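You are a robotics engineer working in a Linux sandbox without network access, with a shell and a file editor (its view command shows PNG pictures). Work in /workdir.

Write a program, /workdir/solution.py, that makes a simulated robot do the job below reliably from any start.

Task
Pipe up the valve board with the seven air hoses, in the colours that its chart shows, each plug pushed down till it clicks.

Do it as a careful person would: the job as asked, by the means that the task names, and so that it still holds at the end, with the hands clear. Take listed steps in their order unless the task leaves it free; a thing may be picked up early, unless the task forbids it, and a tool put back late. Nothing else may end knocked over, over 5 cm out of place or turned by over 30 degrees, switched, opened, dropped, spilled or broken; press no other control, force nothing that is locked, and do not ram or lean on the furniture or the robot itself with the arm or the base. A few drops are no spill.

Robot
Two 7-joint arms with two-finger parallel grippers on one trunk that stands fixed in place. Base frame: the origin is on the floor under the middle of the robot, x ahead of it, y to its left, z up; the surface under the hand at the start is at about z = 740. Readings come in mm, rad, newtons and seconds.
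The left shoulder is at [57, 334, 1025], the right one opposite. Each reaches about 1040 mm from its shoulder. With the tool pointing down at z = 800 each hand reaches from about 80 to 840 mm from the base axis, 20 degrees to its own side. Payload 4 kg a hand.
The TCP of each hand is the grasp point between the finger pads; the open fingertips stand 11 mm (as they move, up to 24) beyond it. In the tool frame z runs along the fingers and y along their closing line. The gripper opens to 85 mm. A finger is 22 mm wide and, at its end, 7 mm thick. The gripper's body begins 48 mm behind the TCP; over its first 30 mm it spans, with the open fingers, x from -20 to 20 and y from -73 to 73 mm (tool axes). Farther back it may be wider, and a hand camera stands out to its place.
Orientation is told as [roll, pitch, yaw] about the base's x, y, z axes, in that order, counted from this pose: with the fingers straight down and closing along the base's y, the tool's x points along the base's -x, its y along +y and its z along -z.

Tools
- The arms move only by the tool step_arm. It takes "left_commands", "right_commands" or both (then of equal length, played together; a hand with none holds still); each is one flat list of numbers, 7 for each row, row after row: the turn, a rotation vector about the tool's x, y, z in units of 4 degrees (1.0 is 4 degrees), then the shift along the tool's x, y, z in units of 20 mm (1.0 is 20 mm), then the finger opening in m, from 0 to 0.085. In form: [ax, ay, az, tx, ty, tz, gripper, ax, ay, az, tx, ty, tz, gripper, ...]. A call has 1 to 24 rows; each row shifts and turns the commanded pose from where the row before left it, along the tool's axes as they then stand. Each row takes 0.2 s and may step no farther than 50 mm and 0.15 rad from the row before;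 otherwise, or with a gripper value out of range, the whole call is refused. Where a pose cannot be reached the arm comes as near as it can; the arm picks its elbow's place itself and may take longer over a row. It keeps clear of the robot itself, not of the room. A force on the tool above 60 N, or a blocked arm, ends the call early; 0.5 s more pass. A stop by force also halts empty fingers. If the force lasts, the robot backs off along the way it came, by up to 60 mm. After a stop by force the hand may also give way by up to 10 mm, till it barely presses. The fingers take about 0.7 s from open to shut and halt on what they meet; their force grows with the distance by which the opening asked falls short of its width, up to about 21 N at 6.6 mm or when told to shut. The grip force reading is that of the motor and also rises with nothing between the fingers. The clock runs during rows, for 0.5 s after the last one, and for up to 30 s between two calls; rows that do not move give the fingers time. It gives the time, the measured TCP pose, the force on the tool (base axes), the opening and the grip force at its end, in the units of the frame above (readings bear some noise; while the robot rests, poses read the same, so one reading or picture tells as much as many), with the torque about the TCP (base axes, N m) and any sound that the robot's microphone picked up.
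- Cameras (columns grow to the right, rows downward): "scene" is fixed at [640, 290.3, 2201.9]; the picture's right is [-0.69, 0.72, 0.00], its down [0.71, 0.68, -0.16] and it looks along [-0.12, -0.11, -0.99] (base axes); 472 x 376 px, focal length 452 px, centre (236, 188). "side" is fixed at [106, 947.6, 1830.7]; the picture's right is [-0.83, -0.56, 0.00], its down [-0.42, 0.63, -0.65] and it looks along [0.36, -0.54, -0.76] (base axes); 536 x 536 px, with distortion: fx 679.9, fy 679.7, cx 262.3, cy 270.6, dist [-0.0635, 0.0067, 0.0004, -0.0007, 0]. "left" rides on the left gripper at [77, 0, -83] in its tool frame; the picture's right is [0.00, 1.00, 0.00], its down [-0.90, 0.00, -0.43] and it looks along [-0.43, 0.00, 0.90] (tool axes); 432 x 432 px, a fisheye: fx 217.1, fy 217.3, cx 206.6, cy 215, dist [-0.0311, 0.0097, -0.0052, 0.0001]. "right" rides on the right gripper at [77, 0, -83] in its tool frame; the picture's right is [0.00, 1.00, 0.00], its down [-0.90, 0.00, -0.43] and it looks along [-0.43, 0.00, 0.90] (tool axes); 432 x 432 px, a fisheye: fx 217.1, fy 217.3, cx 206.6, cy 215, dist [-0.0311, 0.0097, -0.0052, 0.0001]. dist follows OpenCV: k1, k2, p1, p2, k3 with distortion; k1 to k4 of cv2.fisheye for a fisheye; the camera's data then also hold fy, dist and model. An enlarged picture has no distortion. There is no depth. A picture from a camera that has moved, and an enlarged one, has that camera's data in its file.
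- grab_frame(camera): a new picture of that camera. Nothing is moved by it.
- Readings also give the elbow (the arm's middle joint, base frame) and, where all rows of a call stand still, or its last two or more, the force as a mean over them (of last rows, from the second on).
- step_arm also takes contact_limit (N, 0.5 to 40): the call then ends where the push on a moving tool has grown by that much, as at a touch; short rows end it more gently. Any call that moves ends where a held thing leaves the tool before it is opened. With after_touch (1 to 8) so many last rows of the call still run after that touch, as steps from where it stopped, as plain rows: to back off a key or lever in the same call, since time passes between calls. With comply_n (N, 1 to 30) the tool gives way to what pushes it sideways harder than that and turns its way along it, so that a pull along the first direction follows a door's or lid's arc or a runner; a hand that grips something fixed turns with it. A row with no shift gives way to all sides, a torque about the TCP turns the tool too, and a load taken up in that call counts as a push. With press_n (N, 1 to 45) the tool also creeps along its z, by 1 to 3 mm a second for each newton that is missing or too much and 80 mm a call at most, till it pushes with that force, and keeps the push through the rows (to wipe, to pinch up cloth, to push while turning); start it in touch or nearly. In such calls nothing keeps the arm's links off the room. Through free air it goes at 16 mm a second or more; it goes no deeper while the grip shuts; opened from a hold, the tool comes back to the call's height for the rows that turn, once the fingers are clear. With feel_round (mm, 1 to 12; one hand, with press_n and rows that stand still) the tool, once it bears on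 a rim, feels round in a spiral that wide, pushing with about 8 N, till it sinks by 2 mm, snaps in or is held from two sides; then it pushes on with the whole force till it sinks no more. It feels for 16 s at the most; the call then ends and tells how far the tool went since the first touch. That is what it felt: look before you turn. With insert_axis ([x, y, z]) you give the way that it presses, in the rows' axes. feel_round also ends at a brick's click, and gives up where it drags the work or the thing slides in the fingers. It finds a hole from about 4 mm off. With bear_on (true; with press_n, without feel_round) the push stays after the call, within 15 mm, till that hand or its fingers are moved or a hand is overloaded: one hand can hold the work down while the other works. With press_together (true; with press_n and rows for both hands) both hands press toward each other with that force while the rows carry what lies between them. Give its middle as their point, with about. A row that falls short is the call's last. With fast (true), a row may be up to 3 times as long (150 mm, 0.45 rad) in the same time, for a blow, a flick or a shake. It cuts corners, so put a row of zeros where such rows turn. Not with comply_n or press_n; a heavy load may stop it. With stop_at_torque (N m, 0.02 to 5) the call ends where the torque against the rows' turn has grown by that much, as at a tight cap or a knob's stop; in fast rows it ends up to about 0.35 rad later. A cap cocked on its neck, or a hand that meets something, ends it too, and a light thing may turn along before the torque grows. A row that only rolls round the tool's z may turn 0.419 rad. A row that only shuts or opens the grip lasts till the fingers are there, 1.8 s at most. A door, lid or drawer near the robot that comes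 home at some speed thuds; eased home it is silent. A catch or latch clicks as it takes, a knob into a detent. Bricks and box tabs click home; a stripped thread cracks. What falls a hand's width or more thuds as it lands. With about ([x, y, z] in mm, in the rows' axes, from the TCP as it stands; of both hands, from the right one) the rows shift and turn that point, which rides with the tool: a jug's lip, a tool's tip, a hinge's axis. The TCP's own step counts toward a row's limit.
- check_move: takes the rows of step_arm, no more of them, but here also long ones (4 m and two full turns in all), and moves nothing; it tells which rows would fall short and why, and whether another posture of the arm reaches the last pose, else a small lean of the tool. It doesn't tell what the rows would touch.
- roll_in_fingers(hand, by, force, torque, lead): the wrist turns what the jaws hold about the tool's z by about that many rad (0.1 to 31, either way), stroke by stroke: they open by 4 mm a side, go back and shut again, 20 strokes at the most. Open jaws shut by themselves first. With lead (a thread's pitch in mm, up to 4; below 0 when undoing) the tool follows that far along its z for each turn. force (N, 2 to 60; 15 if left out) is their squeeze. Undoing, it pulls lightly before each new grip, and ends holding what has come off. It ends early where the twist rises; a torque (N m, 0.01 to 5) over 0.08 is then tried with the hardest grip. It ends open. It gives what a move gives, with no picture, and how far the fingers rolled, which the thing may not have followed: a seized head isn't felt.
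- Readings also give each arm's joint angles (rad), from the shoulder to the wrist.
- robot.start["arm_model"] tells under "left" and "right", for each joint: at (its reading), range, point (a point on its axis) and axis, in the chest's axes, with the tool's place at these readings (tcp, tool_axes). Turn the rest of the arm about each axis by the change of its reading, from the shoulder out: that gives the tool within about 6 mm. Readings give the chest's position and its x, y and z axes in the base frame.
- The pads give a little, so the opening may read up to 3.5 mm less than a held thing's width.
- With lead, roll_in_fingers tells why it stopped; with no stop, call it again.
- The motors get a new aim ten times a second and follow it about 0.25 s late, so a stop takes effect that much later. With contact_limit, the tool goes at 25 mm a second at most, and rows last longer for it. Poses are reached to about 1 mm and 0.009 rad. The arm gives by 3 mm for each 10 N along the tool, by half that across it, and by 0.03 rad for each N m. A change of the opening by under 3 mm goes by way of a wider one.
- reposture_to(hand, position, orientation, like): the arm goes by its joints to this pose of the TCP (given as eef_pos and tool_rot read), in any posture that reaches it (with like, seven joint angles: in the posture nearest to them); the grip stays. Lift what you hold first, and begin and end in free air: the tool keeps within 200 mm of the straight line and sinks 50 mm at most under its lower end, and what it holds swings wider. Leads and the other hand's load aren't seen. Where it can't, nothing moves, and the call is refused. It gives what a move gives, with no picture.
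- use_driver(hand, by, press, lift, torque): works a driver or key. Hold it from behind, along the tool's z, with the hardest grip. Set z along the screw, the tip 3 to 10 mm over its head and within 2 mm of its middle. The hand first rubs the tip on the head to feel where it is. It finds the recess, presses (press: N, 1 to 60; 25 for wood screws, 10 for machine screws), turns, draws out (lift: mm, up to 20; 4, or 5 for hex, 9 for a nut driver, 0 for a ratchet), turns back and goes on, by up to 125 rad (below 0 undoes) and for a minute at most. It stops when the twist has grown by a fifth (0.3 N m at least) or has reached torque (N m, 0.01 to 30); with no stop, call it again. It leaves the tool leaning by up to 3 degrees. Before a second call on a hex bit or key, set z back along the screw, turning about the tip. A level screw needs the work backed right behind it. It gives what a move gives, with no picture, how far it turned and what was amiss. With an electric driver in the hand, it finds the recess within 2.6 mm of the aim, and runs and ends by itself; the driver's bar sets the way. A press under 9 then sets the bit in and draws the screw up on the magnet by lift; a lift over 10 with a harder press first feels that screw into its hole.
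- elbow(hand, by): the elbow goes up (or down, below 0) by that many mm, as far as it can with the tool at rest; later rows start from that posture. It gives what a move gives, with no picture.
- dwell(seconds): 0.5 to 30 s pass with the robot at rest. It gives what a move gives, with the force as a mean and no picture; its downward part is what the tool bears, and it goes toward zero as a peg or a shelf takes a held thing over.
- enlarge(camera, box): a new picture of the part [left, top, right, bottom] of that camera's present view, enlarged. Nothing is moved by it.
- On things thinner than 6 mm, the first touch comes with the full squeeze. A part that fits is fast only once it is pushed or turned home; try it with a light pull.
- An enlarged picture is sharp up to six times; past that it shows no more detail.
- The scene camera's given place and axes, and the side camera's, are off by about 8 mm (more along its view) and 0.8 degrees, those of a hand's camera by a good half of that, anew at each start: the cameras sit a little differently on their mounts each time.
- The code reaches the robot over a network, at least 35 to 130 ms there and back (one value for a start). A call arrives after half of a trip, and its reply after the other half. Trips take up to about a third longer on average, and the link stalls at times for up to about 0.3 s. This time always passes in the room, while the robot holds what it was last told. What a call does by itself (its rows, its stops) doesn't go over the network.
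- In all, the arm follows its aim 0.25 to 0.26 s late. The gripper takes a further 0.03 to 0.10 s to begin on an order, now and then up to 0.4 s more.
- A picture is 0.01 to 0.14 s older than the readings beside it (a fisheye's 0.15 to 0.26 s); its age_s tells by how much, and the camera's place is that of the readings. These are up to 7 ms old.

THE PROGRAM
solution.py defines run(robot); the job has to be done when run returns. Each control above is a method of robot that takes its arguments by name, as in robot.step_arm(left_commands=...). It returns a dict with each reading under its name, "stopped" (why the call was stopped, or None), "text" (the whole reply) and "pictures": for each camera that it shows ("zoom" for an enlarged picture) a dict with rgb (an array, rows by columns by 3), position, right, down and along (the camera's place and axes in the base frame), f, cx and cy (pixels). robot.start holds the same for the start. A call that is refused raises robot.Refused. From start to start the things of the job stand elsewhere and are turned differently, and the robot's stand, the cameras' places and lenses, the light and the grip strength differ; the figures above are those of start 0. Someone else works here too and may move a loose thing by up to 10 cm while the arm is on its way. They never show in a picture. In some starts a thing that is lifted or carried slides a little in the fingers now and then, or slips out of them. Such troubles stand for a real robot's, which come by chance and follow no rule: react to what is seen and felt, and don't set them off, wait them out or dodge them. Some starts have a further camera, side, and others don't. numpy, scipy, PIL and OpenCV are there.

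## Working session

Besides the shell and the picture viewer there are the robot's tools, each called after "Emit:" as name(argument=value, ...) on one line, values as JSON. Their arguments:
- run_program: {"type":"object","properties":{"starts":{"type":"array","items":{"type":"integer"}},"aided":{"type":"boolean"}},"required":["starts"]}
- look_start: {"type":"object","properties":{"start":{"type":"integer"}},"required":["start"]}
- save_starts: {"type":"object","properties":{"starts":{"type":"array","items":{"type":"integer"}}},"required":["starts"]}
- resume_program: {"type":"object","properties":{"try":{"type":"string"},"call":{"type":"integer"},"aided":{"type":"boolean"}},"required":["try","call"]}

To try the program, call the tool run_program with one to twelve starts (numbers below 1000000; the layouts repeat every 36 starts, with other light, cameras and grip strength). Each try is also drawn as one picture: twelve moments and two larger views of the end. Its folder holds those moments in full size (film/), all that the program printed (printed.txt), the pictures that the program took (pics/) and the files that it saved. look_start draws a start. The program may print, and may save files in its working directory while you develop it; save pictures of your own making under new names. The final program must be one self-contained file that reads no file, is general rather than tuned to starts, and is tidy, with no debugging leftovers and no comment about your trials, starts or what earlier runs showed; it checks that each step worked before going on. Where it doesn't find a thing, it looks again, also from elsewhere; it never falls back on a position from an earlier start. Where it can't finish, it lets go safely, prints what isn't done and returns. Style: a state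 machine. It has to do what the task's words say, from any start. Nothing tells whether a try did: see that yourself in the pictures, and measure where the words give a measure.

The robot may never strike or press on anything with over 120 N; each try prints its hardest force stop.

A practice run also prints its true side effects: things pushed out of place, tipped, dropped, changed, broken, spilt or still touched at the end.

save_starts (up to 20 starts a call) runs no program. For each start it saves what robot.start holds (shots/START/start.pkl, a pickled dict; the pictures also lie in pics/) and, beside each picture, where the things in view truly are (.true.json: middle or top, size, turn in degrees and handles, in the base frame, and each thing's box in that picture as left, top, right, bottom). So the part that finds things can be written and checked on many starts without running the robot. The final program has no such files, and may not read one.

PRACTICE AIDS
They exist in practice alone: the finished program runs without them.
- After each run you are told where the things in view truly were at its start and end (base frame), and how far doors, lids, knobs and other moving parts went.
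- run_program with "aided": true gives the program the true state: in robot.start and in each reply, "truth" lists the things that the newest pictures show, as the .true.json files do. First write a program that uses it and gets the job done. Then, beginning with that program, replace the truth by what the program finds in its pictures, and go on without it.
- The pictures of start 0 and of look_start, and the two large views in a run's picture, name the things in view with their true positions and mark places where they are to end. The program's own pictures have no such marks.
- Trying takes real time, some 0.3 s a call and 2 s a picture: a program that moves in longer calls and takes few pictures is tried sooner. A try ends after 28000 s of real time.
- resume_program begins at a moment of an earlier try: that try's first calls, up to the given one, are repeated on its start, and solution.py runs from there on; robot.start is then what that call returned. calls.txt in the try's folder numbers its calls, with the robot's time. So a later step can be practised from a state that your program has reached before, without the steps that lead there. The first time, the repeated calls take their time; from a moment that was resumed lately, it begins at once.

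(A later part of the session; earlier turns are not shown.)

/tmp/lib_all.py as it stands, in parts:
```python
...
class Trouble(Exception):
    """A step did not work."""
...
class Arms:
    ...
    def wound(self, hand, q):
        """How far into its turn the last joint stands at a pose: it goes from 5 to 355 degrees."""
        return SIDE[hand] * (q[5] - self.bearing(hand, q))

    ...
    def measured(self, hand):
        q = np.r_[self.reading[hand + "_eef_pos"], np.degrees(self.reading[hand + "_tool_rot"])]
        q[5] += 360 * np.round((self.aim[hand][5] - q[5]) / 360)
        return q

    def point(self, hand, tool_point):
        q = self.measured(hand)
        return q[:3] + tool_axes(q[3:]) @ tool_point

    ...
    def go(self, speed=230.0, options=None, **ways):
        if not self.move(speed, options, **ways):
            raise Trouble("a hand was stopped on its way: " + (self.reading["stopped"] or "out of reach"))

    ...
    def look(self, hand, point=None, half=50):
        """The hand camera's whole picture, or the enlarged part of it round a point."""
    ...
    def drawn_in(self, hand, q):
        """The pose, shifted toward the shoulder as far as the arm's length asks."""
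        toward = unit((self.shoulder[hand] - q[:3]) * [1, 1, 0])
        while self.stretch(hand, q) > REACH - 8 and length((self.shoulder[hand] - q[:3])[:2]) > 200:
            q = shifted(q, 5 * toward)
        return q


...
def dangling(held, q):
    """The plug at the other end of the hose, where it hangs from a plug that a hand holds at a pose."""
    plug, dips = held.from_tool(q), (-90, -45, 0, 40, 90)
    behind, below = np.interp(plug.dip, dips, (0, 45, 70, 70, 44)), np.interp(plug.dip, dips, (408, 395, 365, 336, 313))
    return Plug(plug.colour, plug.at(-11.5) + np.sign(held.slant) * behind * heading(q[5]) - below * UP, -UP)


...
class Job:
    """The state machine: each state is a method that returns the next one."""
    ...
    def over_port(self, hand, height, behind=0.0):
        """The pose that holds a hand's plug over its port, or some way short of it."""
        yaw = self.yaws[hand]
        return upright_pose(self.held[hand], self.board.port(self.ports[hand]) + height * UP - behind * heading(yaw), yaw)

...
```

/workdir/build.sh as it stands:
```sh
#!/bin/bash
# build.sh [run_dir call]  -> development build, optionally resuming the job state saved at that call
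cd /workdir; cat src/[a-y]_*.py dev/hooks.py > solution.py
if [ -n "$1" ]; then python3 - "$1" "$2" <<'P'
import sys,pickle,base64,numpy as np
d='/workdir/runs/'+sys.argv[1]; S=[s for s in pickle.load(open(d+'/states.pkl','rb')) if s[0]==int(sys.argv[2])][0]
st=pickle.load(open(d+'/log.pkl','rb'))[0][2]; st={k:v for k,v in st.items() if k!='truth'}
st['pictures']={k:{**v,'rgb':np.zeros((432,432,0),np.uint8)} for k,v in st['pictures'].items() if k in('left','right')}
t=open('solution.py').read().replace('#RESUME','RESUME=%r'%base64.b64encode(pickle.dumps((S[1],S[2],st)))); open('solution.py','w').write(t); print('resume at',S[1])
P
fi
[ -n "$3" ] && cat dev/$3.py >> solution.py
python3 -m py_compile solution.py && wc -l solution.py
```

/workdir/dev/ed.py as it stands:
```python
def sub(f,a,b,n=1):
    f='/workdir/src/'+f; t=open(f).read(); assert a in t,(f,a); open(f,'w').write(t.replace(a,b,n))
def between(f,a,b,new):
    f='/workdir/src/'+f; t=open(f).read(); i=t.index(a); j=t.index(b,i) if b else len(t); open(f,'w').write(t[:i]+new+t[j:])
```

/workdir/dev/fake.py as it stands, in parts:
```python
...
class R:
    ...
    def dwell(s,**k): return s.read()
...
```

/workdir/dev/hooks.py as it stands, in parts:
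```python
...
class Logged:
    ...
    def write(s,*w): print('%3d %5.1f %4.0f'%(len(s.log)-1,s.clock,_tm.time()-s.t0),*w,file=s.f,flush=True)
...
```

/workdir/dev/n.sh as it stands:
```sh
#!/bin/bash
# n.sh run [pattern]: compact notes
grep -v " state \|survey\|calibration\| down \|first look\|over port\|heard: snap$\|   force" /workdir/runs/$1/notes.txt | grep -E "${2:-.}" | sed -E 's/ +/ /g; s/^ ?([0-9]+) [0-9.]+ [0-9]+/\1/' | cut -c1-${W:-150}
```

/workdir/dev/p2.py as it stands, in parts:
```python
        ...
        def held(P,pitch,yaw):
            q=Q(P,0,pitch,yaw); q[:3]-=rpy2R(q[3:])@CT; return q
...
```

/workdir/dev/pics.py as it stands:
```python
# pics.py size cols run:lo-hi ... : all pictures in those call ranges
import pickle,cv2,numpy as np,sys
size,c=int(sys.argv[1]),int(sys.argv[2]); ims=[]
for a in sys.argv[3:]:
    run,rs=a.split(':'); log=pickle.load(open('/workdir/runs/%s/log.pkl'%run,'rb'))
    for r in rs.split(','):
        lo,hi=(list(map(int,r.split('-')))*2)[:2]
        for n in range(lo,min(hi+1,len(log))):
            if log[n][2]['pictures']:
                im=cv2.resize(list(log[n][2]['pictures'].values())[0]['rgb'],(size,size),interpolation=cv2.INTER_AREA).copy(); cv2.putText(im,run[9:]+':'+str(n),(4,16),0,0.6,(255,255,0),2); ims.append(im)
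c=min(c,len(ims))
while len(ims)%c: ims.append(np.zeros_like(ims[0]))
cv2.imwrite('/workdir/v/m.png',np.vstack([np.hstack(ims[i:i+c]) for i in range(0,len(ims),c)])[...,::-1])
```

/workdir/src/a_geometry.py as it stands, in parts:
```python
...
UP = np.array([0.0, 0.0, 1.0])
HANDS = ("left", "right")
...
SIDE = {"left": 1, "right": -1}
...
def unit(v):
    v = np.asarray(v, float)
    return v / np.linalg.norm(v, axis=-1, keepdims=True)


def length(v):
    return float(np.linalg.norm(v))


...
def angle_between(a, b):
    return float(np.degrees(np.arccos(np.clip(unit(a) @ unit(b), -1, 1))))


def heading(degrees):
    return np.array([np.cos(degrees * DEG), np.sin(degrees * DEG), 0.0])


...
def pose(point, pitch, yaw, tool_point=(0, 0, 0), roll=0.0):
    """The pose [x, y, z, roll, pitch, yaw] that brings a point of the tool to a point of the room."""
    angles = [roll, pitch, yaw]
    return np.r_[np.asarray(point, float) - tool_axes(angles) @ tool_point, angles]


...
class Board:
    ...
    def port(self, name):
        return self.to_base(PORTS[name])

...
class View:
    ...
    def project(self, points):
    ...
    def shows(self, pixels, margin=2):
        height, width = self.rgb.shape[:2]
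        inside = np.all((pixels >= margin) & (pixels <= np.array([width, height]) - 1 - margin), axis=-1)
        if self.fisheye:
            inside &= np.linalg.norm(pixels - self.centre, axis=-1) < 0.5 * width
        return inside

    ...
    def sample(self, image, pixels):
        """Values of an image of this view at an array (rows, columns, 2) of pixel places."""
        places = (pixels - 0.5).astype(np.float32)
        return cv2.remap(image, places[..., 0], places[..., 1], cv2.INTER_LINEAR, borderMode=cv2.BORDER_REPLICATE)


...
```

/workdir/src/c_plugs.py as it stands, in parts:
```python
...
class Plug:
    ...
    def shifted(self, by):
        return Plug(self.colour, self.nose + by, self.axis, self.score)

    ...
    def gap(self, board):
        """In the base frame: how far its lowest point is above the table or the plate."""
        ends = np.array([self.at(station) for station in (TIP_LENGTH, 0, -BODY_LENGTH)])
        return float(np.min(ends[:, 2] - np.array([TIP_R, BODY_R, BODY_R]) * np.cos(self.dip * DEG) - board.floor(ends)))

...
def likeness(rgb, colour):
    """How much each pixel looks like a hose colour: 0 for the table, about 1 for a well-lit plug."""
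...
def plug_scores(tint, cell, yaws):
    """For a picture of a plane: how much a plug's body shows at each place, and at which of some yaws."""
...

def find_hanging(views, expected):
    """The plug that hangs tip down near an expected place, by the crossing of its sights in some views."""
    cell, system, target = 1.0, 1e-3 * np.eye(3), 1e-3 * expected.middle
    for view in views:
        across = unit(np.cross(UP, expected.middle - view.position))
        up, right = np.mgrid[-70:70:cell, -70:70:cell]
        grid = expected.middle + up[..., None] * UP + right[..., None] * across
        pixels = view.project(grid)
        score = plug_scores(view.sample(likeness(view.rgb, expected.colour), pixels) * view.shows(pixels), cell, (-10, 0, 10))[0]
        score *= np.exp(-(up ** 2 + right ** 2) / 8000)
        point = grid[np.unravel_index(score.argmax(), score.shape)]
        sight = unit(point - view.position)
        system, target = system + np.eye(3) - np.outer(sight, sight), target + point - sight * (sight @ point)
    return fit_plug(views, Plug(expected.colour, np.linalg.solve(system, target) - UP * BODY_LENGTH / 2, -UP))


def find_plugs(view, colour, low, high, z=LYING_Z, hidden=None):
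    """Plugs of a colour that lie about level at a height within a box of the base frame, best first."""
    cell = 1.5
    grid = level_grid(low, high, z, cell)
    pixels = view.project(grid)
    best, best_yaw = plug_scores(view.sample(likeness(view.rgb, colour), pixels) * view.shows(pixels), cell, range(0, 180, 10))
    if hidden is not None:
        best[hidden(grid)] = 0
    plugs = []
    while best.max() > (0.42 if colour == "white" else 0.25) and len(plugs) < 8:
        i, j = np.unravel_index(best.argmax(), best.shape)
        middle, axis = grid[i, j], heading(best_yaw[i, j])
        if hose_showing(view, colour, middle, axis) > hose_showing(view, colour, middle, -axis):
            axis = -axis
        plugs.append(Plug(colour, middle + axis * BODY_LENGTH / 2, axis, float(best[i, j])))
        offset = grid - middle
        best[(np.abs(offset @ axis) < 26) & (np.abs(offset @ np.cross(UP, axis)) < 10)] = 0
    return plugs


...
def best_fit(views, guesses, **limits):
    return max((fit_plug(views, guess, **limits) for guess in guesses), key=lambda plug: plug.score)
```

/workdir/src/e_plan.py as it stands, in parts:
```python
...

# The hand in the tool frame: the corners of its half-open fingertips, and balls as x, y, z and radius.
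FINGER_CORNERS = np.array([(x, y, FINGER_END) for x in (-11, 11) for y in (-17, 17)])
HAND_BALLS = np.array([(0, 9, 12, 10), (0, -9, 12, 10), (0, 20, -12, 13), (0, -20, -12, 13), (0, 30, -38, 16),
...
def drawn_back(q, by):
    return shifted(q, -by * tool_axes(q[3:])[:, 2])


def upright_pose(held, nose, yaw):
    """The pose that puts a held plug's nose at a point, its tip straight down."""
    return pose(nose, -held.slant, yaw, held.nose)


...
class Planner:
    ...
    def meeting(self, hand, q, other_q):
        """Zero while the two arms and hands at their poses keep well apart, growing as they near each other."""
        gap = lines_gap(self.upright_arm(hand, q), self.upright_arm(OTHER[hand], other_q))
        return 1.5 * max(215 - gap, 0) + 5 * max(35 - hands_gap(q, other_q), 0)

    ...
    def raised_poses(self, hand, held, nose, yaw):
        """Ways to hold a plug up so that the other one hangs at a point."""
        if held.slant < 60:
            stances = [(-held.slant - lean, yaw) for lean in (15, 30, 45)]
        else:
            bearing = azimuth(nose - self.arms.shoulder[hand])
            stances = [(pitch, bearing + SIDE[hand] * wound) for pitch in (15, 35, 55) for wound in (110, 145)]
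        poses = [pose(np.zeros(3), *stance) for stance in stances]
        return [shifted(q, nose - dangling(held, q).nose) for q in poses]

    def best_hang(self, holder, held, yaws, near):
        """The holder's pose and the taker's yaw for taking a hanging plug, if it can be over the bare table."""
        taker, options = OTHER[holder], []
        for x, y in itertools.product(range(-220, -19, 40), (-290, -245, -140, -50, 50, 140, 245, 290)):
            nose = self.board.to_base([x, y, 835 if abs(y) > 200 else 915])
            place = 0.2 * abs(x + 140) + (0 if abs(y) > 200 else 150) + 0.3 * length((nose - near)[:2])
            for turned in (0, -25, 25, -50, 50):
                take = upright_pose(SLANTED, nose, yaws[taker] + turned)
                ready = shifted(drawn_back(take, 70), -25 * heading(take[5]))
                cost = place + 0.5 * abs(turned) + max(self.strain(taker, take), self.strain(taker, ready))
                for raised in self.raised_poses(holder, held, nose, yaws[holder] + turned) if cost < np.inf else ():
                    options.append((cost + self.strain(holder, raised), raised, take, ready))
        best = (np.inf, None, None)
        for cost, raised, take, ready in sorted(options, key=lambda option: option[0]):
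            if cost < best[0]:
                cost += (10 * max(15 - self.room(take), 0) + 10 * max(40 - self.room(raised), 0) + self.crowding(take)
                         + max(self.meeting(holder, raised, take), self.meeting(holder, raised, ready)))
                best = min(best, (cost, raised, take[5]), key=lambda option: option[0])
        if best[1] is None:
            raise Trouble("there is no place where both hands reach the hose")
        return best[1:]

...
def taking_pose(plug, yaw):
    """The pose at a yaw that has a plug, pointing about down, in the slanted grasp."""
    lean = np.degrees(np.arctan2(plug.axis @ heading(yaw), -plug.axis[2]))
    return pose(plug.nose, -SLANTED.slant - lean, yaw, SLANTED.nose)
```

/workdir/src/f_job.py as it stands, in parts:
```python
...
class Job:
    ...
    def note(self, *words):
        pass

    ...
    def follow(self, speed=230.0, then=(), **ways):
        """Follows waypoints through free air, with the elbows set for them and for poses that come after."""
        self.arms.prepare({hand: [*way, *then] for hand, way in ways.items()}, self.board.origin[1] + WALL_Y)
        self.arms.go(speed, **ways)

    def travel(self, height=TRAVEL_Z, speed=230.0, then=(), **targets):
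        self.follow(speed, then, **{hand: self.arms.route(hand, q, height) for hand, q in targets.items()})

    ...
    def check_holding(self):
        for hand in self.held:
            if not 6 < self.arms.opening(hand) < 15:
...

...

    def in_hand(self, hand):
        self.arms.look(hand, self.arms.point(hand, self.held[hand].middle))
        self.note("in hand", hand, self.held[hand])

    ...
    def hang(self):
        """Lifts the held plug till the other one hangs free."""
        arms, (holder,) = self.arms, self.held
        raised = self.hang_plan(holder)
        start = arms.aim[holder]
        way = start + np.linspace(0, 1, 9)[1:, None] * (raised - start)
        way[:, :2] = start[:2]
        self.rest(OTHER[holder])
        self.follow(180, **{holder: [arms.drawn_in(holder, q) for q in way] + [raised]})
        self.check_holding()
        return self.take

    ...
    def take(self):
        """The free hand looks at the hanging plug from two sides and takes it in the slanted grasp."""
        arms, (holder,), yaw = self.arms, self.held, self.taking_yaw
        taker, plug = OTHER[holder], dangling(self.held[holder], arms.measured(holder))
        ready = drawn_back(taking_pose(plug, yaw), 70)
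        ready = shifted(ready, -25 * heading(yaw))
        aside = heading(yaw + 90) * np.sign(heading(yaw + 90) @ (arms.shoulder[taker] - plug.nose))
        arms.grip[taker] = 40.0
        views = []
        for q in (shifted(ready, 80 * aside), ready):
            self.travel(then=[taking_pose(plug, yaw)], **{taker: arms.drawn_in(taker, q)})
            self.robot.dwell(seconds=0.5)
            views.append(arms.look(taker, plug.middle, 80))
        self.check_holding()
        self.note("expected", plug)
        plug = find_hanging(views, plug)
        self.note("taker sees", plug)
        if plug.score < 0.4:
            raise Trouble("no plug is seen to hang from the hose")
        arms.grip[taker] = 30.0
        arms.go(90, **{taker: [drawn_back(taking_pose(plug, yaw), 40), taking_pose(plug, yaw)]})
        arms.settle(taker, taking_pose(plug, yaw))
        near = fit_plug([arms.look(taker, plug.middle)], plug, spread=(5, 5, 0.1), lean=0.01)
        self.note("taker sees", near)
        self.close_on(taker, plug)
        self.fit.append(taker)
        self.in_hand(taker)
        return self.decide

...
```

View /workdir/v/m.png

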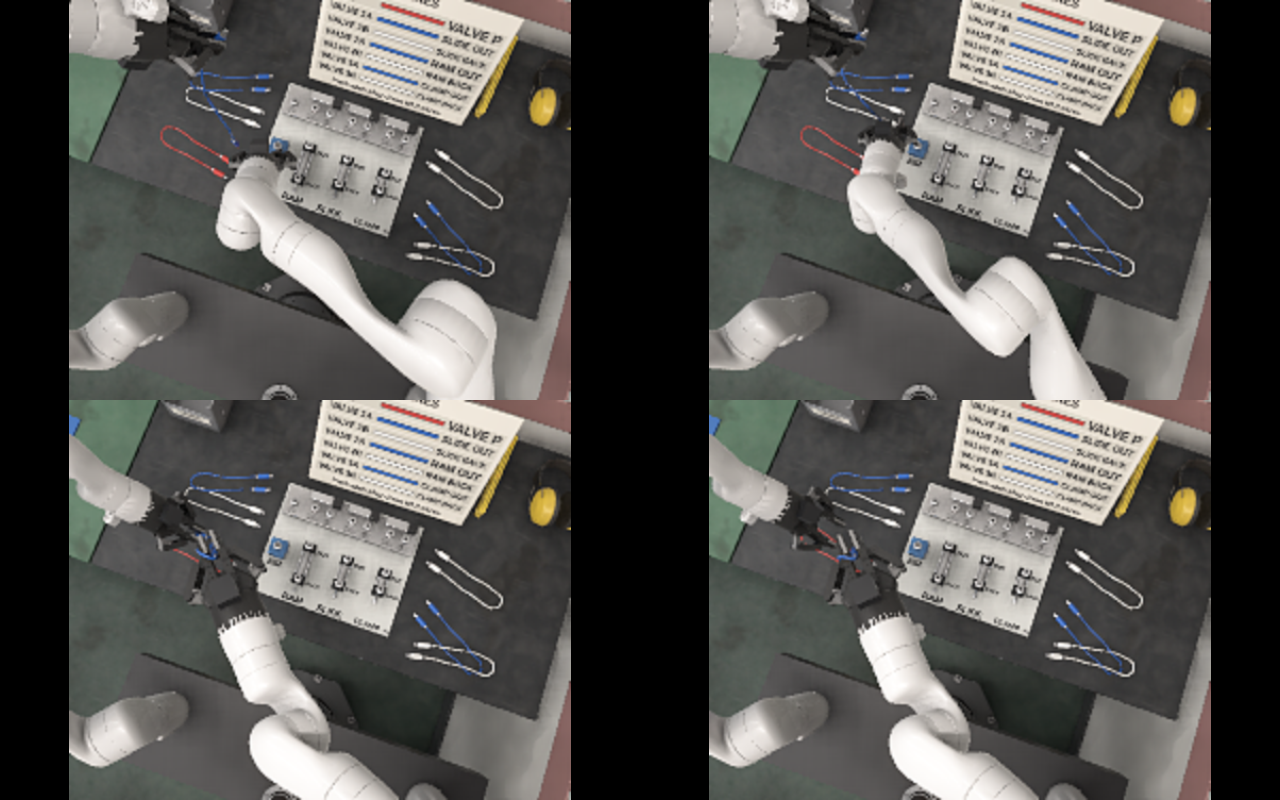

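```bash
cd /workdir && cat > /tmp/e.py <<'E'
from ed import *
between('c_plugs.py',"def find_hanging(","def find_plugs(",'''def hanging_sights(view, expected):
    """Lines of sight to what looks most like an upright plug near an expected place."""
    cell = 1.0
    up, right = np.mgrid[-60:60:cell, -110:110:cell]
    grid = expected.middle + up[..., None] * UP + right[..., None] * unit(np.cross(UP, expected.middle - view.position))
    grid = expected.middle + (grid - expected.middle) * [1, 1, 1.5]
    pixels = view.project(grid)
    tint = view.sample(likeness(view.rgb, expected.colour), pixels) * view.shows(pixels)
    sights = []
    for scale in (0.75, 1.0, 1.3):
        score = plug_scores(cv2.resize(tint, None, fx=1, fy=1.5), scale * cell, (-15, 0, 15))[0]
        score = cv2.resize(score, tint.shape[::-1])
        peaks = np.argwhere((score == cv2.dilate(score, np.ones((21, 21), np.uint8))) & (score > 0.05))
        sights += [(score[i, j], unit(grid[i, j] - view.position)) for i, j in peaks]
    chosen = []
    for score, sight in sorted(sights, key=lambda sight: -sight[0]):
        if len(chosen) < 5 and all(angle_between(sight, other) > 2.5 for _, other in chosen):
            chosen.append((score, sight))
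    return chosen


def find_hanging(views, expected):
    """The plug that hangs tip down near an expected place, by the crossing of its sights in two views."""
    guesses = []
    for (a, one), (b, other) in itertools.product(*(hanging_sights(view, expected) for view in views)):
        steps = np.linalg.lstsq(np.c_[one, -other], views[1].position - views[0].position, rcond=None)[0]
        ends = views[0].position + steps[0] * one, views[1].position + steps[1] * other
        middle = np.mean(ends, axis=0)
        off = (middle - expected.middle) / [100, 100, 45]
        guesses.append((a + b - length(ends[0] - ends[1]) / 15 - off @ off, middle))
    guesses.sort(key=lambda guess: -guess[0])
    return best_fit(views, [expected.shifted(middle - expected.middle) for _, middle in guesses[:4]] or [expected])


''')
sub('e_plan.py',"stances = [(-held.slant - lean, yaw) for lean in (15, 30, 45)]","stances = [(-held.slant + lean, yaw) for lean in (0, 15)]")
sub('e_plan.py',"(-290, -245, -140, -50, 50, 140, 245, 290)","(-290, -245, 245, 290)")
sub('e_plan.py',"835 if abs(y) > 200 else 915","HANGING_Z")
sub('e_plan.py'," + (0 if abs(y) > 200 else 150)","")
sub('e_plan.py',"for taking a hanging plug, if it can be over the bare table","for taking a plug that hangs over the bare table")
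sub('e_plan.py',"ready = shifted(drawn_back(take, 70), -25 * heading(take[5]))","ready = viewing_pose(take)")
sub('e_plan.py',"max(self.meeting(holder, raised, take), self.meeting(holder, raised, ready)))","max(self.meeting(holder, raised, take), self.meeting(holder, shifted(raised, -80 * UP), ready)))")
sub('e_plan.py',"def upright_pose(",'''def viewing_pose(q):
    """From where a hand looks at a hanging plug that it is to take at a pose."""
    return shifted(drawn_back(q, 75), -35 * heading(q[5]))


def upright_pose(''')
sub('e_plan.py',"\n# The hand in the tool frame","HANGING_Z = 825.0  # the nose of a plug that is taken from the air\n\n# The hand in the tool frame")
between('f_job.py',"        ready = drawn_back(taking_pose(plug, yaw), 70)","        arms.grip[taker] = 30.0",'''        aside = yaw + SIDE[taker] * (25 if arms.wound(taker, taking_pose(plug, yaw)) < 180 else -25)
        looks = [arms.drawn_in(taker, viewing_pose(taking_pose(plug, way))) for way in (aside, yaw)]
        arms.grip[taker] = 60.0
        self.travel(then=[looks[1], taking_pose(plug, yaw)], **{taker: looks[0]})
        for attempt in range(3):
            self.still_hose(holder, plug)
            views = [arms.look(taker, plug.middle, 100)]
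            looks.reverse()
            arms.go(**{taker: looks[0]})
            views.append(arms.look(taker, plug.middle, 100))
            self.check_holding()
            self.note("expected", plug)
            seen = find_hanging(views, plug)
            self.note("taker sees", seen)
            if seen.score > 0.5:
                break
        else:
            raise Trouble("no plug is seen to hang from the hose")
        plug = seen
''')
sub('f_job.py',"    def in_hand(self",'''    def still_hose(self, holder, plug):
        """Ends the swinging of a hanging plug: sets its tip on the table and draws it up slowly."""
        arms = self.arms
        raised = arms.aim[holder]
        low = shifted(raised, -(plug.gap(self.board) + 14) * UP)
        arms.go(120, **{holder: low})
        arms.go(22, **{holder: shifted(low, 30 * UP)})
        arms.go(70, **{holder: raised})

    def in_hand(self''')
sub('f_job.py',"        way[:, :2] = start[:2]\n","        way[:, :2] = start[:2] + 50 * heading(start[5])[:2] * np.sin(np.linspace(0, 2.5, 9)[1:, None])\n")
sub('f_job.py',"self.follow(180, **{holder: [arms.drawn_in(holder, q) for q in way]","self.follow(140, **{holder: [arms.drawn_in(holder, q) for q in way]")
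E
PYTHONPATH=dev python3 /tmp/e.py && cd dev && python3 fake.py 13 hang && (python3 fake.py 0,1,2,3,4,5 & python3 fake.py 6,7,8,9,10,11; wait) | grep -v "^All"
```

```text
   2A hang hang left [ 538.  285. 1227.    0.   35.  142.] 20.0
   2A let_hang hang right [ 390.  271. 1159.    0.  -30.   45.] 275.0
   2B hang hang right [ 530. -150. 1227.    0.   35. -126.] 15.0
   2B let_hang hang left [ 465.  273. 1168.    0.  -15.   40.] -270.0
   1B hang hang left [ 551.  275. 1217.    0.   15.  142.] 25.0
   1B let_hang hang right [ 454. -181. 1159.    0.  -30.    0.] 270.0
   3A hang hang right [ 530. -150. 1227.    0.   35. -126.] -10.0
   3A let_hang hang left [ 464. -150. 1159.    0.  -30.  -35.] -285.0
   1A hang hang left [ 551.  275. 1217.    0.   15.  142.] 25.0
   1A let_hang hang right [ 454. -181. 1159.    0.  -30.    0.] 270.0
   3B hang hang right [ 489. -150. 1227.    0.   35. -124.] 0.0
   3B let_hang hang left [ 459. -158. 1159.    0.  -30.  -25.] -295.0
   P hang hang left [ 498.  285. 1227.    0.   35.  141.] 20.0
   P let_hang hang right [ 430.  271. 1159.    0.  -30.   45.] 295.0
All seven hoses are plugged in.
13 [648.  64.] t479 cpu5 rep1 
6 [700.  60.] t481 cpu5 rep1 
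7 [596.  56.] t476 cpu5 rep1 
8 [596. -32.] t487 cpu6 rep8 3A let_hang arms 43; 3A take arms 80; 3A bring_to_ports arms 29; 3A bring_to_ports rj1 1; 3B take arms 124; 3B let_hang arms 114; 3B bring_to_ports arms 112; 3B insert arms 75; 3B release arms 71
9 [608.  64.] t484 cpu6 rep6 3A take arms 17
10 [652. -36.] t483 cpu6 rep4 3B let_hang arms 56; 3B take arms 78; 3B bring_to_ports arms 126; 3B insert arms 78; 3B release arms 73
11 [700.  56.] t479 cpu5 rep0 
0 [696. 112.] t484 cpu5 rep1 2B take hands 27; 2B take arms 17
1 [752. 112.] t494 cpu5 rep1 2B take hands 38; 2B take arms 23
2 [700.  64.] t481 cpu5 rep0 
3 [656. -88.] t479 cpu5 rep0 2B bring_to_ports taut 324; 1B take hands 3
4 [604. -40.] t485 cpu6 rep5 3B take arms 120; 3B let_hang arms 115; 3B bring_to_ports arms 110; 3B insert arms 79; 3B release arms 75; P take arms 19; P bring_to_ports arms 24
5 [604.  12.] t488 cpu6 rep9 3A take arms 26; 3A bring_to_ports rj1 1; 3B take arms 55; 3B let_hang arms 62; 3B bring_to_ports arms 65; P take arms 56; P let_hang arms 60; P bring_to_ports arms 57; P insert arms 2
```

```bash
cd /workdir && cat > dev/x2.py <<'E'

def _x(self):
    arms=self.arms; R=self.robot
    def rep(tag):
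        R.dwell(seconds=0.7)
        T=R.grab_frame(camera='scene')['truth']
        c=np.mean([arms.point(h,self.held[h].nose) for h in HANDS],axis=0)
        R.write(tag,[np.array(t['centre'])-c for t in T if t['name']=='blue air hose' and t['centre'][2]>770],[t['size'] for t in T if t['name']=='blue air hose' and t['centre'][2]>770])
        R.enlarge(camera='scene',box=[150,100,330,280])
    arms.go(100,**{h:self.over_port(h,60) for h in HANDS}); rep('start')
    y=self.yaws['left']
    for d in (-45,-90,-135,-180,0,45):
        q=upright_pose(self.held['left'],self.board.port('2A')+60*UP,y+d)
        way=[upright_pose(self.held['left'],self.board.port('2A')+60*UP,a) for a in np.linspace(arms.aim['left'][5],y+d,8)[1:]]
        arms.go(left=way); rep('d%d'%d)
Job.insert=_x
E
./build.sh
```

```text
1383 solution.py
```

Emit:
run_program(starts=[2,13], aided=true)

```text
start 2: the program ran to its end; ended at 80 s after 46 calls; force stops 0; side effects: ah blue1 b is still touched; picture: runs/019_start2/film.png
truly, at the start (base frame, mm): red air hose middle [480.0, 415.0, 744.0]; red hose plug middle [425.0, 314.0, 746.0], turned 160.0 degrees; red hose plug middle [466.0, 305.0, 746.0], turned 161.0 degrees; blue air hose middle [532.0, 409.0, 744.0]; blue hose plug middle [514.0, 298.0, 746.0], turned -4.0 degrees; blue hose plug middle [551.0, 298.0, 746.0], turned -2.0 degrees; blue air hose middle [602.0, -318.0, 743.0]; blue hose plug middle [585.0, -205.0, 746.0], turned 178.0 degrees; blue hose plug middle [625.0, -207.0, 746.0], turned -2.0 degrees; blue air hose middle [777.0, 453.0, 743.0]; blue hose plug middle [713.0, 359.0, 746.0], turned 155.0 degrees; blue hose plug middle [750.0, 343.0, 746.0], turned -24.0 degrees; white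 air hose middle [476.0, -300.0, 743.0]; white hose plug middle [461.0, -187.0, 746.0], turned 177.0 degrees; white hose plug middle [501.0, -189.0, 746.0], turned 177.0 degrees; white air hose middle [619.0, 425.0, 743.0]
truly, at the end (base frame, mm): red air hose middle [518.0, 396.0, 743.0]; red hose plug middle [432.0, 314.0, 747.0], turned -37.0 degrees; red hose plug middle [471.0, 300.0, 747.0], turned 138.0 degrees; blue air hose middle [530.0, 321.0, 1034.0]; blue hose plug middle [523.0, 328.0, 834.0], turned 143.0 degrees; blue hose plug middle [562.0, 275.0, 1215.0], turned 138.0 degrees; blue air hose middle [602.0, -318.0, 743.0]; blue hose plug middle [585.0, -205.0, 746.0], turned 178.0 degrees; blue hose plug middle [625.0, -207.0, 746.0], turned -2.0 degrees; blue air hose middle [777.0, 453.0, 743.0]; blue hose plug middle [713.0, 359.0, 746.0], turned 155.0 degrees; blue hose plug middle [750.0, 343.0, 746.0], turned -24.0 degrees; white air hose middle [476.0, -300.0, 743.0]; white hose plug middle [461.0, -187.0, 746.0], turned 177.0 degrees; white hose plug middle [501.0, -189.0, 746.0], turned 177.0 degrees; white air hose middle [621.0, 424.0, 743.0]
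Not plugged in: 2A, RAM OUT, 2B, RAM BACK, 1B, SLIDE BACK, 3A, CLAMP OUT, 1A, SLIDE OUT, 3B, CLAMP BACK, P, AIR

start 13: the program ran to its end; ended at 190 s after 126 calls; force stops 0; side effects: ah white6 a is still touched; picture: runs/019_start13/film.png
truly, at the start (base frame, mm): red air hose middle [461.0, 444.0, 743.0]; red hose plug middle [420.0, 338.0, 746.0], turned 169.0 degrees; red hose plug middle [460.0, 330.0, 746.0], turned -10.0 degrees; blue air hose middle [527.0, 450.0, 743.0]; blue hose plug middle [500.0, 340.0, 746.0], turned 176.0 degrees; blue hose plug middle [540.0, 337.0, 746.0], turned -3.0 degrees; blue air hose middle [441.0, -293.0, 744.0]; blue hose plug middle [476.0, -185.0, 746.0], turned 150.0 degrees; blue hose plug middle [518.0, -206.0, 746.0], turned 149.0 degrees; blue air hose middle [650.0, 424.0, 744.0]; blue hose plug middle [667.0, 315.0, 746.0], turned 18.0 degrees; blue hose plug middle [703.0, 320.0, 746.0], turned 20.0 degrees; white air hose middle [418.0, -316.0, 744.0]; white hose plug middle [387.0, -200.0, 746.0], turned -168.0 degrees; white hose plug middle [420.0, -210.0, 747.0], turned -155.0 degrees; white air hose middle [595.0, 420.0, 743.0]
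truly, at the end (base frame, mm): red air hose middle [461.0, 444.0, 743.0]; red hose plug middle [420.0, 338.0, 746.0], turned 169.0 degrees; red hose plug middle [460.0, 330.0, 746.0], turned -10.0 degrees; blue air hose middle [527.0, 450.0, 743.0]; blue hose plug middle [500.0, 340.0, 746.0], turned 176.0 degrees; blue hose plug middle [540.0, 337.0, 746.0], turned -3.0 degrees; blue air hose middle [441.0, -293.0, 744.0]; blue hose plug middle [476.0, -185.0, 746.0], turned 150.0 degrees; blue hose plug middle [518.0, -206.0, 746.0], turned 149.0 degrees; blue air hose middle [590.0, 94.0, 807.0]; blue hose plug middle [554.0, 140.0, 810.0], turned 139.0 degrees; blue hose plug middle [654.0, 60.0, 800.0], turned 170.0 degrees; white air hose middle [418.0, -316.0, 744.0]; white hose plug middle [387.0, -200.0, 747.0], turned -168.0 degrees; white hose plug middle [420.0, -210.0, 747.0], turned -156.0 degrees; white air hose middle [595.0, 420.0, 743.0]
Not plugged in: 2B, RAM BACK, 1B, SLIDE BACK, 3A, CLAMP OUT, 1A, SLIDE OUT, 3B, CLAMP BACK, P, AIR
```

```bash
cd /workdir && dev/n.sh 019_start2 | tail -8; dev/n.sh 019_start13 | grep -v "gaps\|expected"; python3 dev/pics.py 320 5 019_start2:30-41 019_start13:33-126
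```

```text
26 hang left [ 551.3 282.7 1228.1 0. 35. 141.3] 10.0
34 expected <blue [522.9 303.7 824. ] az-180 dip90 s0.00>
34 taker sees <blue [558.9 236.1 769.7] az178 dip56 s0.30>
40 expected <blue [522.9 303.7 824. ] az-180 dip90 s0.00>
40 taker sees <blue [579.6 232.7 756.9] az175 dip55 s0.40>
46 expected <blue [522.9 303.7 824. ] az-180 dip90 s0.00>
46 taker sees <blue [556.8 232.6 753.8] az-166 dip66 s0.16>
46 TROUBLE no plug is seen to hang from the hose
15 line {'left': '2A', 'right': 'RAM OUT'} {'left': np.float64(250.0), 'right': np.float64(20.0)}
17 way 0 <blue [709.1 309. 746.5] az-70 dip0 s0.80> left 0
21 second look <blue [707.1 310.4 744.3] az-70 dip-2 s0.89> | T-e [-0.2 -1.2 2.2] tilt 90/92
27 hang left [ 542.5 282.2 1227.8 0. 35. 141.3] 20.0
36 taker sees <blue [467.3 231.6 805.6] az-165 dip87 s0.31>
42 taker sees <blue [506.8 303.4 819.9] az-106 dip84 s0.99> | T-e [-2.1 -0.6 1.6] tilt 5/6
46 taker sees <blue [507.2 304. 819.9] az-103 dip85 s0.92> | T-e [-2.4 -1. 1.6] tilt 5/5
48 in hand right <blue [ 8.2 -0. 32.5] az-0 dip-60 sl30 s0.00> | T-e [ 1.3 0.3 -2.4] tilt 0/3
48 hang right [ 396.3 267.4 1157.7 0. -30.1 45. ] 275.0
57 taker sees <blue [389.5 256.8 803.6] az-103 dip61 s0.32>
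63 taker sees <blue [512.3 295.4 801. ] az78 dip84 s0.30>
69 taker sees <blue [403.1 309.7 827.9] az50 dip87 s0.63> | T-e [ 0.3 -1.2 1.6] tilt 3/3
73 taker sees <blue [403.3 307.5 828. ] az75 dip84 s0.93> | T-e [-0. 1.6 1.6] tilt 3/6
75 in hand left <blue [ 8.4 -0. 32.9] az0 dip-60 sl30 s0.00> | T-e [-1.9 0.2 -0.8] tilt 2/2
78 in hand left <blue [ 8.4 -0. 32.9] az0 dip-60 sl30 s0.00> | T-e [-1.8 0.2 -0.7] tilt 1/0
79 in hand right <blue [ 8.2 -0. 32.5] az-0 dip-60 sl30 s0.00> | T-e [ 0.9 0.2 -2.6] tilt 3/0
82 entered 2A [0.1 0.2 9. ] [ 0.7 1. -0.3] True
84 entered RAM OUT [0.5 0.2 7. ] [ 0.2 -0.3 3.6] False
85 pushed 2A [ 0. 0.4 -1.5] heard: snap [ 1.4 -0.1 16.1]
87 pushed RAM OUT [ 0.7 0.3 -1.2] heard: snap [ 2.3 0.5 17.5]
95 line {'right': '2B', 'left': 'RAM BACK'} {'right': np.float64(-270.0), 'left': np.float64(30.0)}
96 way 0 <white [ 624.4 -165.2 746.5] az70 dip-0 s0.99> right 0
100 second look <white [ 623.7 -166.4 745.7] az73 dip-1 s0.95>
106 hang right [ 618.6 -155.3 1225.9 0. 35. -129.3] 5.0
114 taker sees <white [ 554.3 -217.1 845.8] az16 dip74 s0.36>
120 taker sees <white [ 644.1 -123.5 888.1] az-136 dip69 s0.19>
126 taker sees <white [ 633.3 -192.8 785.4] az10 dip82 s0.37>
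126 TROUBLE no plug is seen to hang from the hose
```

View /workdir/v/m.png

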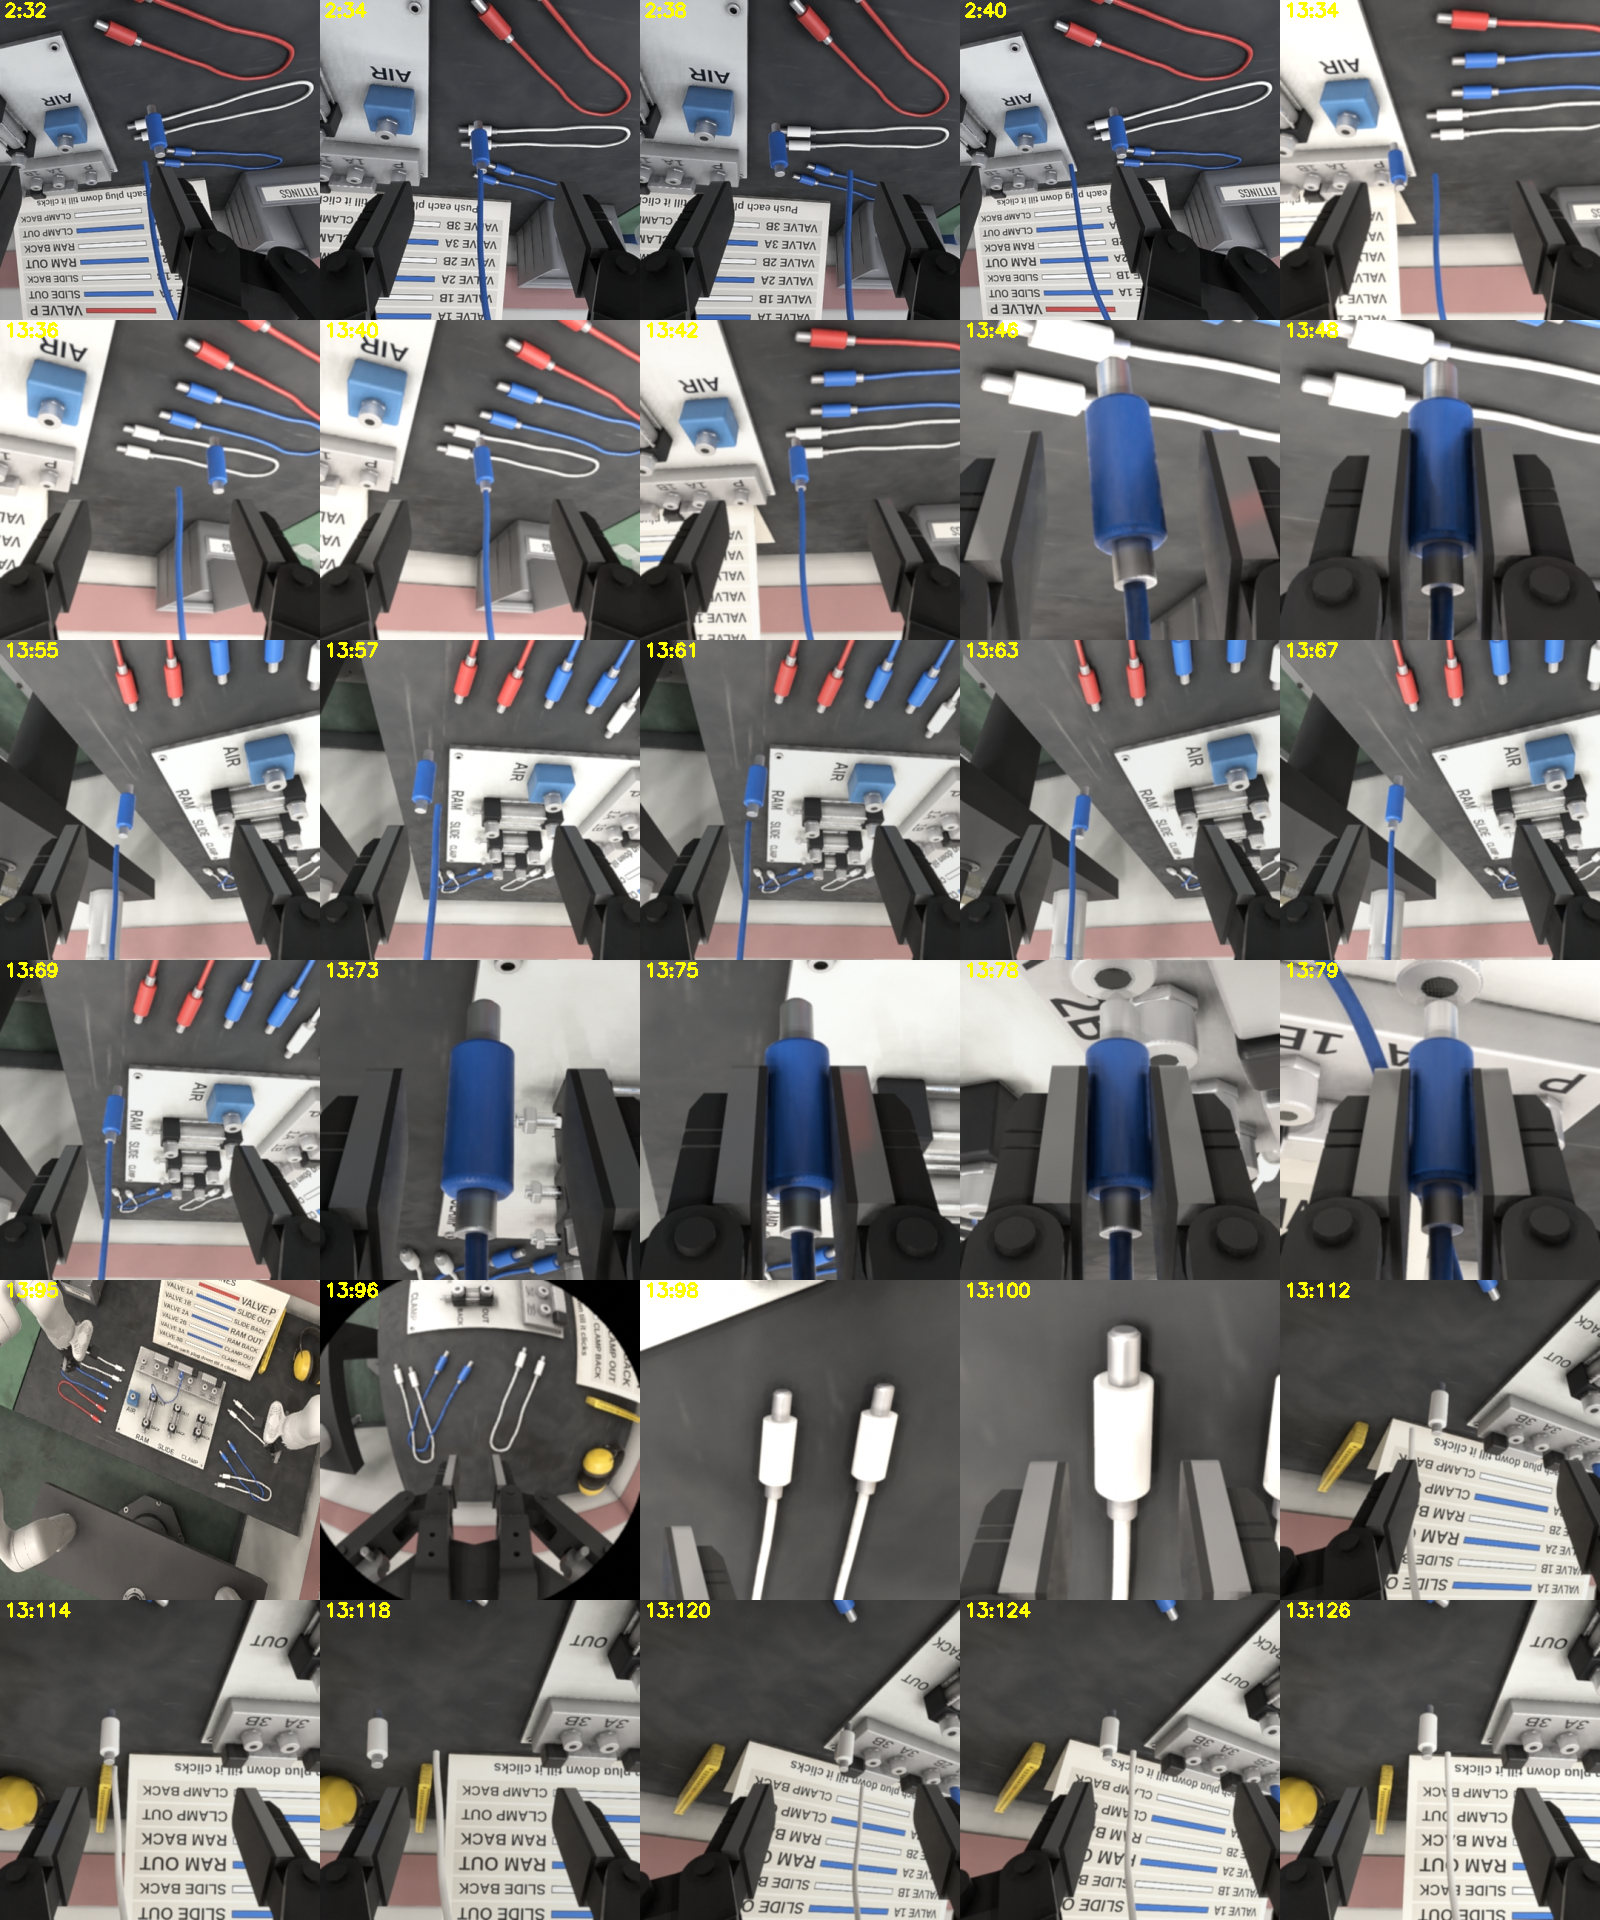

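```bash
cd /workdir && grep " state " runs/019_start2/notes.txt | tail -4; cat > dev/x2.py <<'E'

def _x(self):
    arms=self.arms; R=self.robot; (holder,)=self.held; plug=dangling(self.held[holder],arms.measured(holder)); yaw=self.taking_yaw
    self.travel(right=arms.drawn_in('right',viewing_pose(taking_pose(plug,yaw)))); arms.look('right')
    def tr():
        r=R.dwell(seconds=0.5); t=min([t for t in r['truth'] if t['name']=='blue hose plug'],key=lambda t:length(t['centre']-plug.middle)); return t
    for k in range(5):
        P=np.array([tr()['centre'] for i in range(9)]); R.write('swing',P.mean(0),P.std(0)*1.41); R.dwell(seconds=3)
    raised=arms.aim[holder]; g=plug.gap(self.board)
    for d in (0,3,6,10,14,20,10,6,3,0,-3):
        arms.go(60,left=shifted(raised,-(g+d)*UP)); t=tr(); t2=tr(); R.write('deficit',d,np.array(t['centre']),np.array(t2['centre']),t['tilt'],t['yaw'])
        if d in(6,14): arms.look('right',plug.middle-70*UP,100)
    raise SystemError
Job.take=_x
E
./build.sh 019_start2 27 x2
```

```text
 26  47.2   46 state hang
 27  51.6   53 state take
 46  79.6   95 state recover
 46  79.6   95 state finish
resume at take
1397 solution.py
```

Emit:
resume_program(try="019_start2", call=27, aided=true)

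```text
start 2: the program ran to its end; ended at 161 s after 88 calls; force stops 0; side effects: ah blue1 b is still touched; picture: runs/020_start2/film.png
truly, at the start (base frame, mm): red air hose middle [480.0, 415.0, 744.0]; red hose plug middle [425.0, 314.0, 746.0], turned 160.0 degrees; red hose plug middle [466.0, 305.0, 746.0], turned 161.0 degrees; blue air hose middle [532.0, 409.0, 744.0]; blue hose plug middle [514.0, 298.0, 746.0], turned -4.0 degrees; blue hose plug middle [551.0, 298.0, 746.0], turned -2.0 degrees; blue air hose middle [602.0, -318.0, 743.0]; blue hose plug middle [585.0, -205.0, 746.0], turned 178.0 degrees; blue hose plug middle [625.0, -207.0, 746.0], turned -2.0 degrees; blue air hose middle [777.0, 453.0, 743.0]; blue hose plug middle [713.0, 359.0, 746.0], turned 155.0 degrees; blue hose plug middle [750.0, 343.0, 746.0], turned -24.0 degrees; white air hose middle [476.0, -300.0, 743.0]; white hose plug middle [461.0, -187.0, 746.0], turned 177.0 degrees; white hose plug middle [501.0, -189.0, 746.0], turned 177.0 degrees; white air hose middle [619.0, 425.0, 743.0]
truly, at the end (base frame, mm): red air hose middle [517.0, 397.0, 743.0]; red hose plug middle [432.0, 314.0, 747.0], turned -37.0 degrees; red hose plug middle [469.0, 301.0, 747.0], turned 136.0 degrees; blue air hose middle [526.0, 314.0, 963.0]; blue hose plug middle [515.0, 311.0, 764.0], turned 144.0 degrees; blue hose plug middle [561.0, 275.0, 1145.0], turned 137.0 degrees; blue air hose middle [602.0, -318.0, 743.0]; blue hose plug middle [585.0, -205.0, 746.0], turned 178.0 degrees; blue hose plug middle [625.0, -207.0, 746.0], turned -2.0 degrees; blue air hose middle [777.0, 453.0, 743.0]; blue hose plug middle [713.0, 359.0, 746.0],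 turned 155.0 degrees; blue hose plug middle [750.0, 343.0, 746.0], turned -24.0 degrees; white air hose middle [476.0, -300.0, 743.0]; white hose plug middle [461.0, -187.0, 746.0], turned 177.0 degrees; white hose plug middle [501.0, -189.0, 746.0], turned 177.0 degrees; white air hose middle [619.0, 425.0, 743.0]
CRASH ck (most recent call last):
  File "solution.py", line 1380, in run
    job.locate_board=getattr(job,name); job.run()
                                        ~~~~~~~^^
  File "solution.py", line 989, in run
    state = state()
  File "solution.py", line 1396, in _x
    raise SystemError
SystemError
```

```bash
cd /workdir && grep "swing\|deficit" runs/020_start2/notes.txt; python3 dev/pics.py 400 4 020_start2:55-90
```

```text
 11  66.2   22 swing [514.6 301.4 833.9] [34.1 21.8  2.2]
 21  80.0   40 swing [518.  304.7 833. ] [10.   6.1  0. ]
 31  93.8   51 swing [516. 304. 833.] [0. 0. 0.]
 41 107.7   64 swing [516. 304. 833.] [0. 0. 0.]
 51 121.5   75 swing [516. 304. 833.] [0. 0. 0.]
 55 129.6   85 deficit 0 [488. 298. 764.] [471. 290. 767.] 6 142.0
 58 132.7   90 deficit 3 [476. 294. 764.] [515. 313. 764.] 1 150.0
 61 135.8   94 deficit 6 [516. 312. 764.] [516. 312. 764.] 1 149.0
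 65 139.1   99 deficit 10 [516. 311. 764.] [516. 310. 764.] 1 151.0
 68 142.2  102 deficit 14 [516. 308. 764.] [516. 308. 764.] 1 153.0
 72 145.4  107 deficit 20 [516. 308. 764.] [516. 308. 764.] 1 153.0
 75 148.5  111 deficit 10 [516. 308. 764.] [516. 308. 764.] 7 155.0
 78 151.6  114 deficit 6 [516. 307. 764.] [516. 307. 764.] 6 155.0
 82 154.9  119 deficit 3 [516. 307. 764.] [516. 307. 764.] 4 155.0
 85 158.0  123 deficit 0 [516. 306. 764.] [516. 306. 764.] 3 152.0
 88 161.1  127 deficit -3 [515. 311. 764.] [515. 311. 764.] 2 144.0
```

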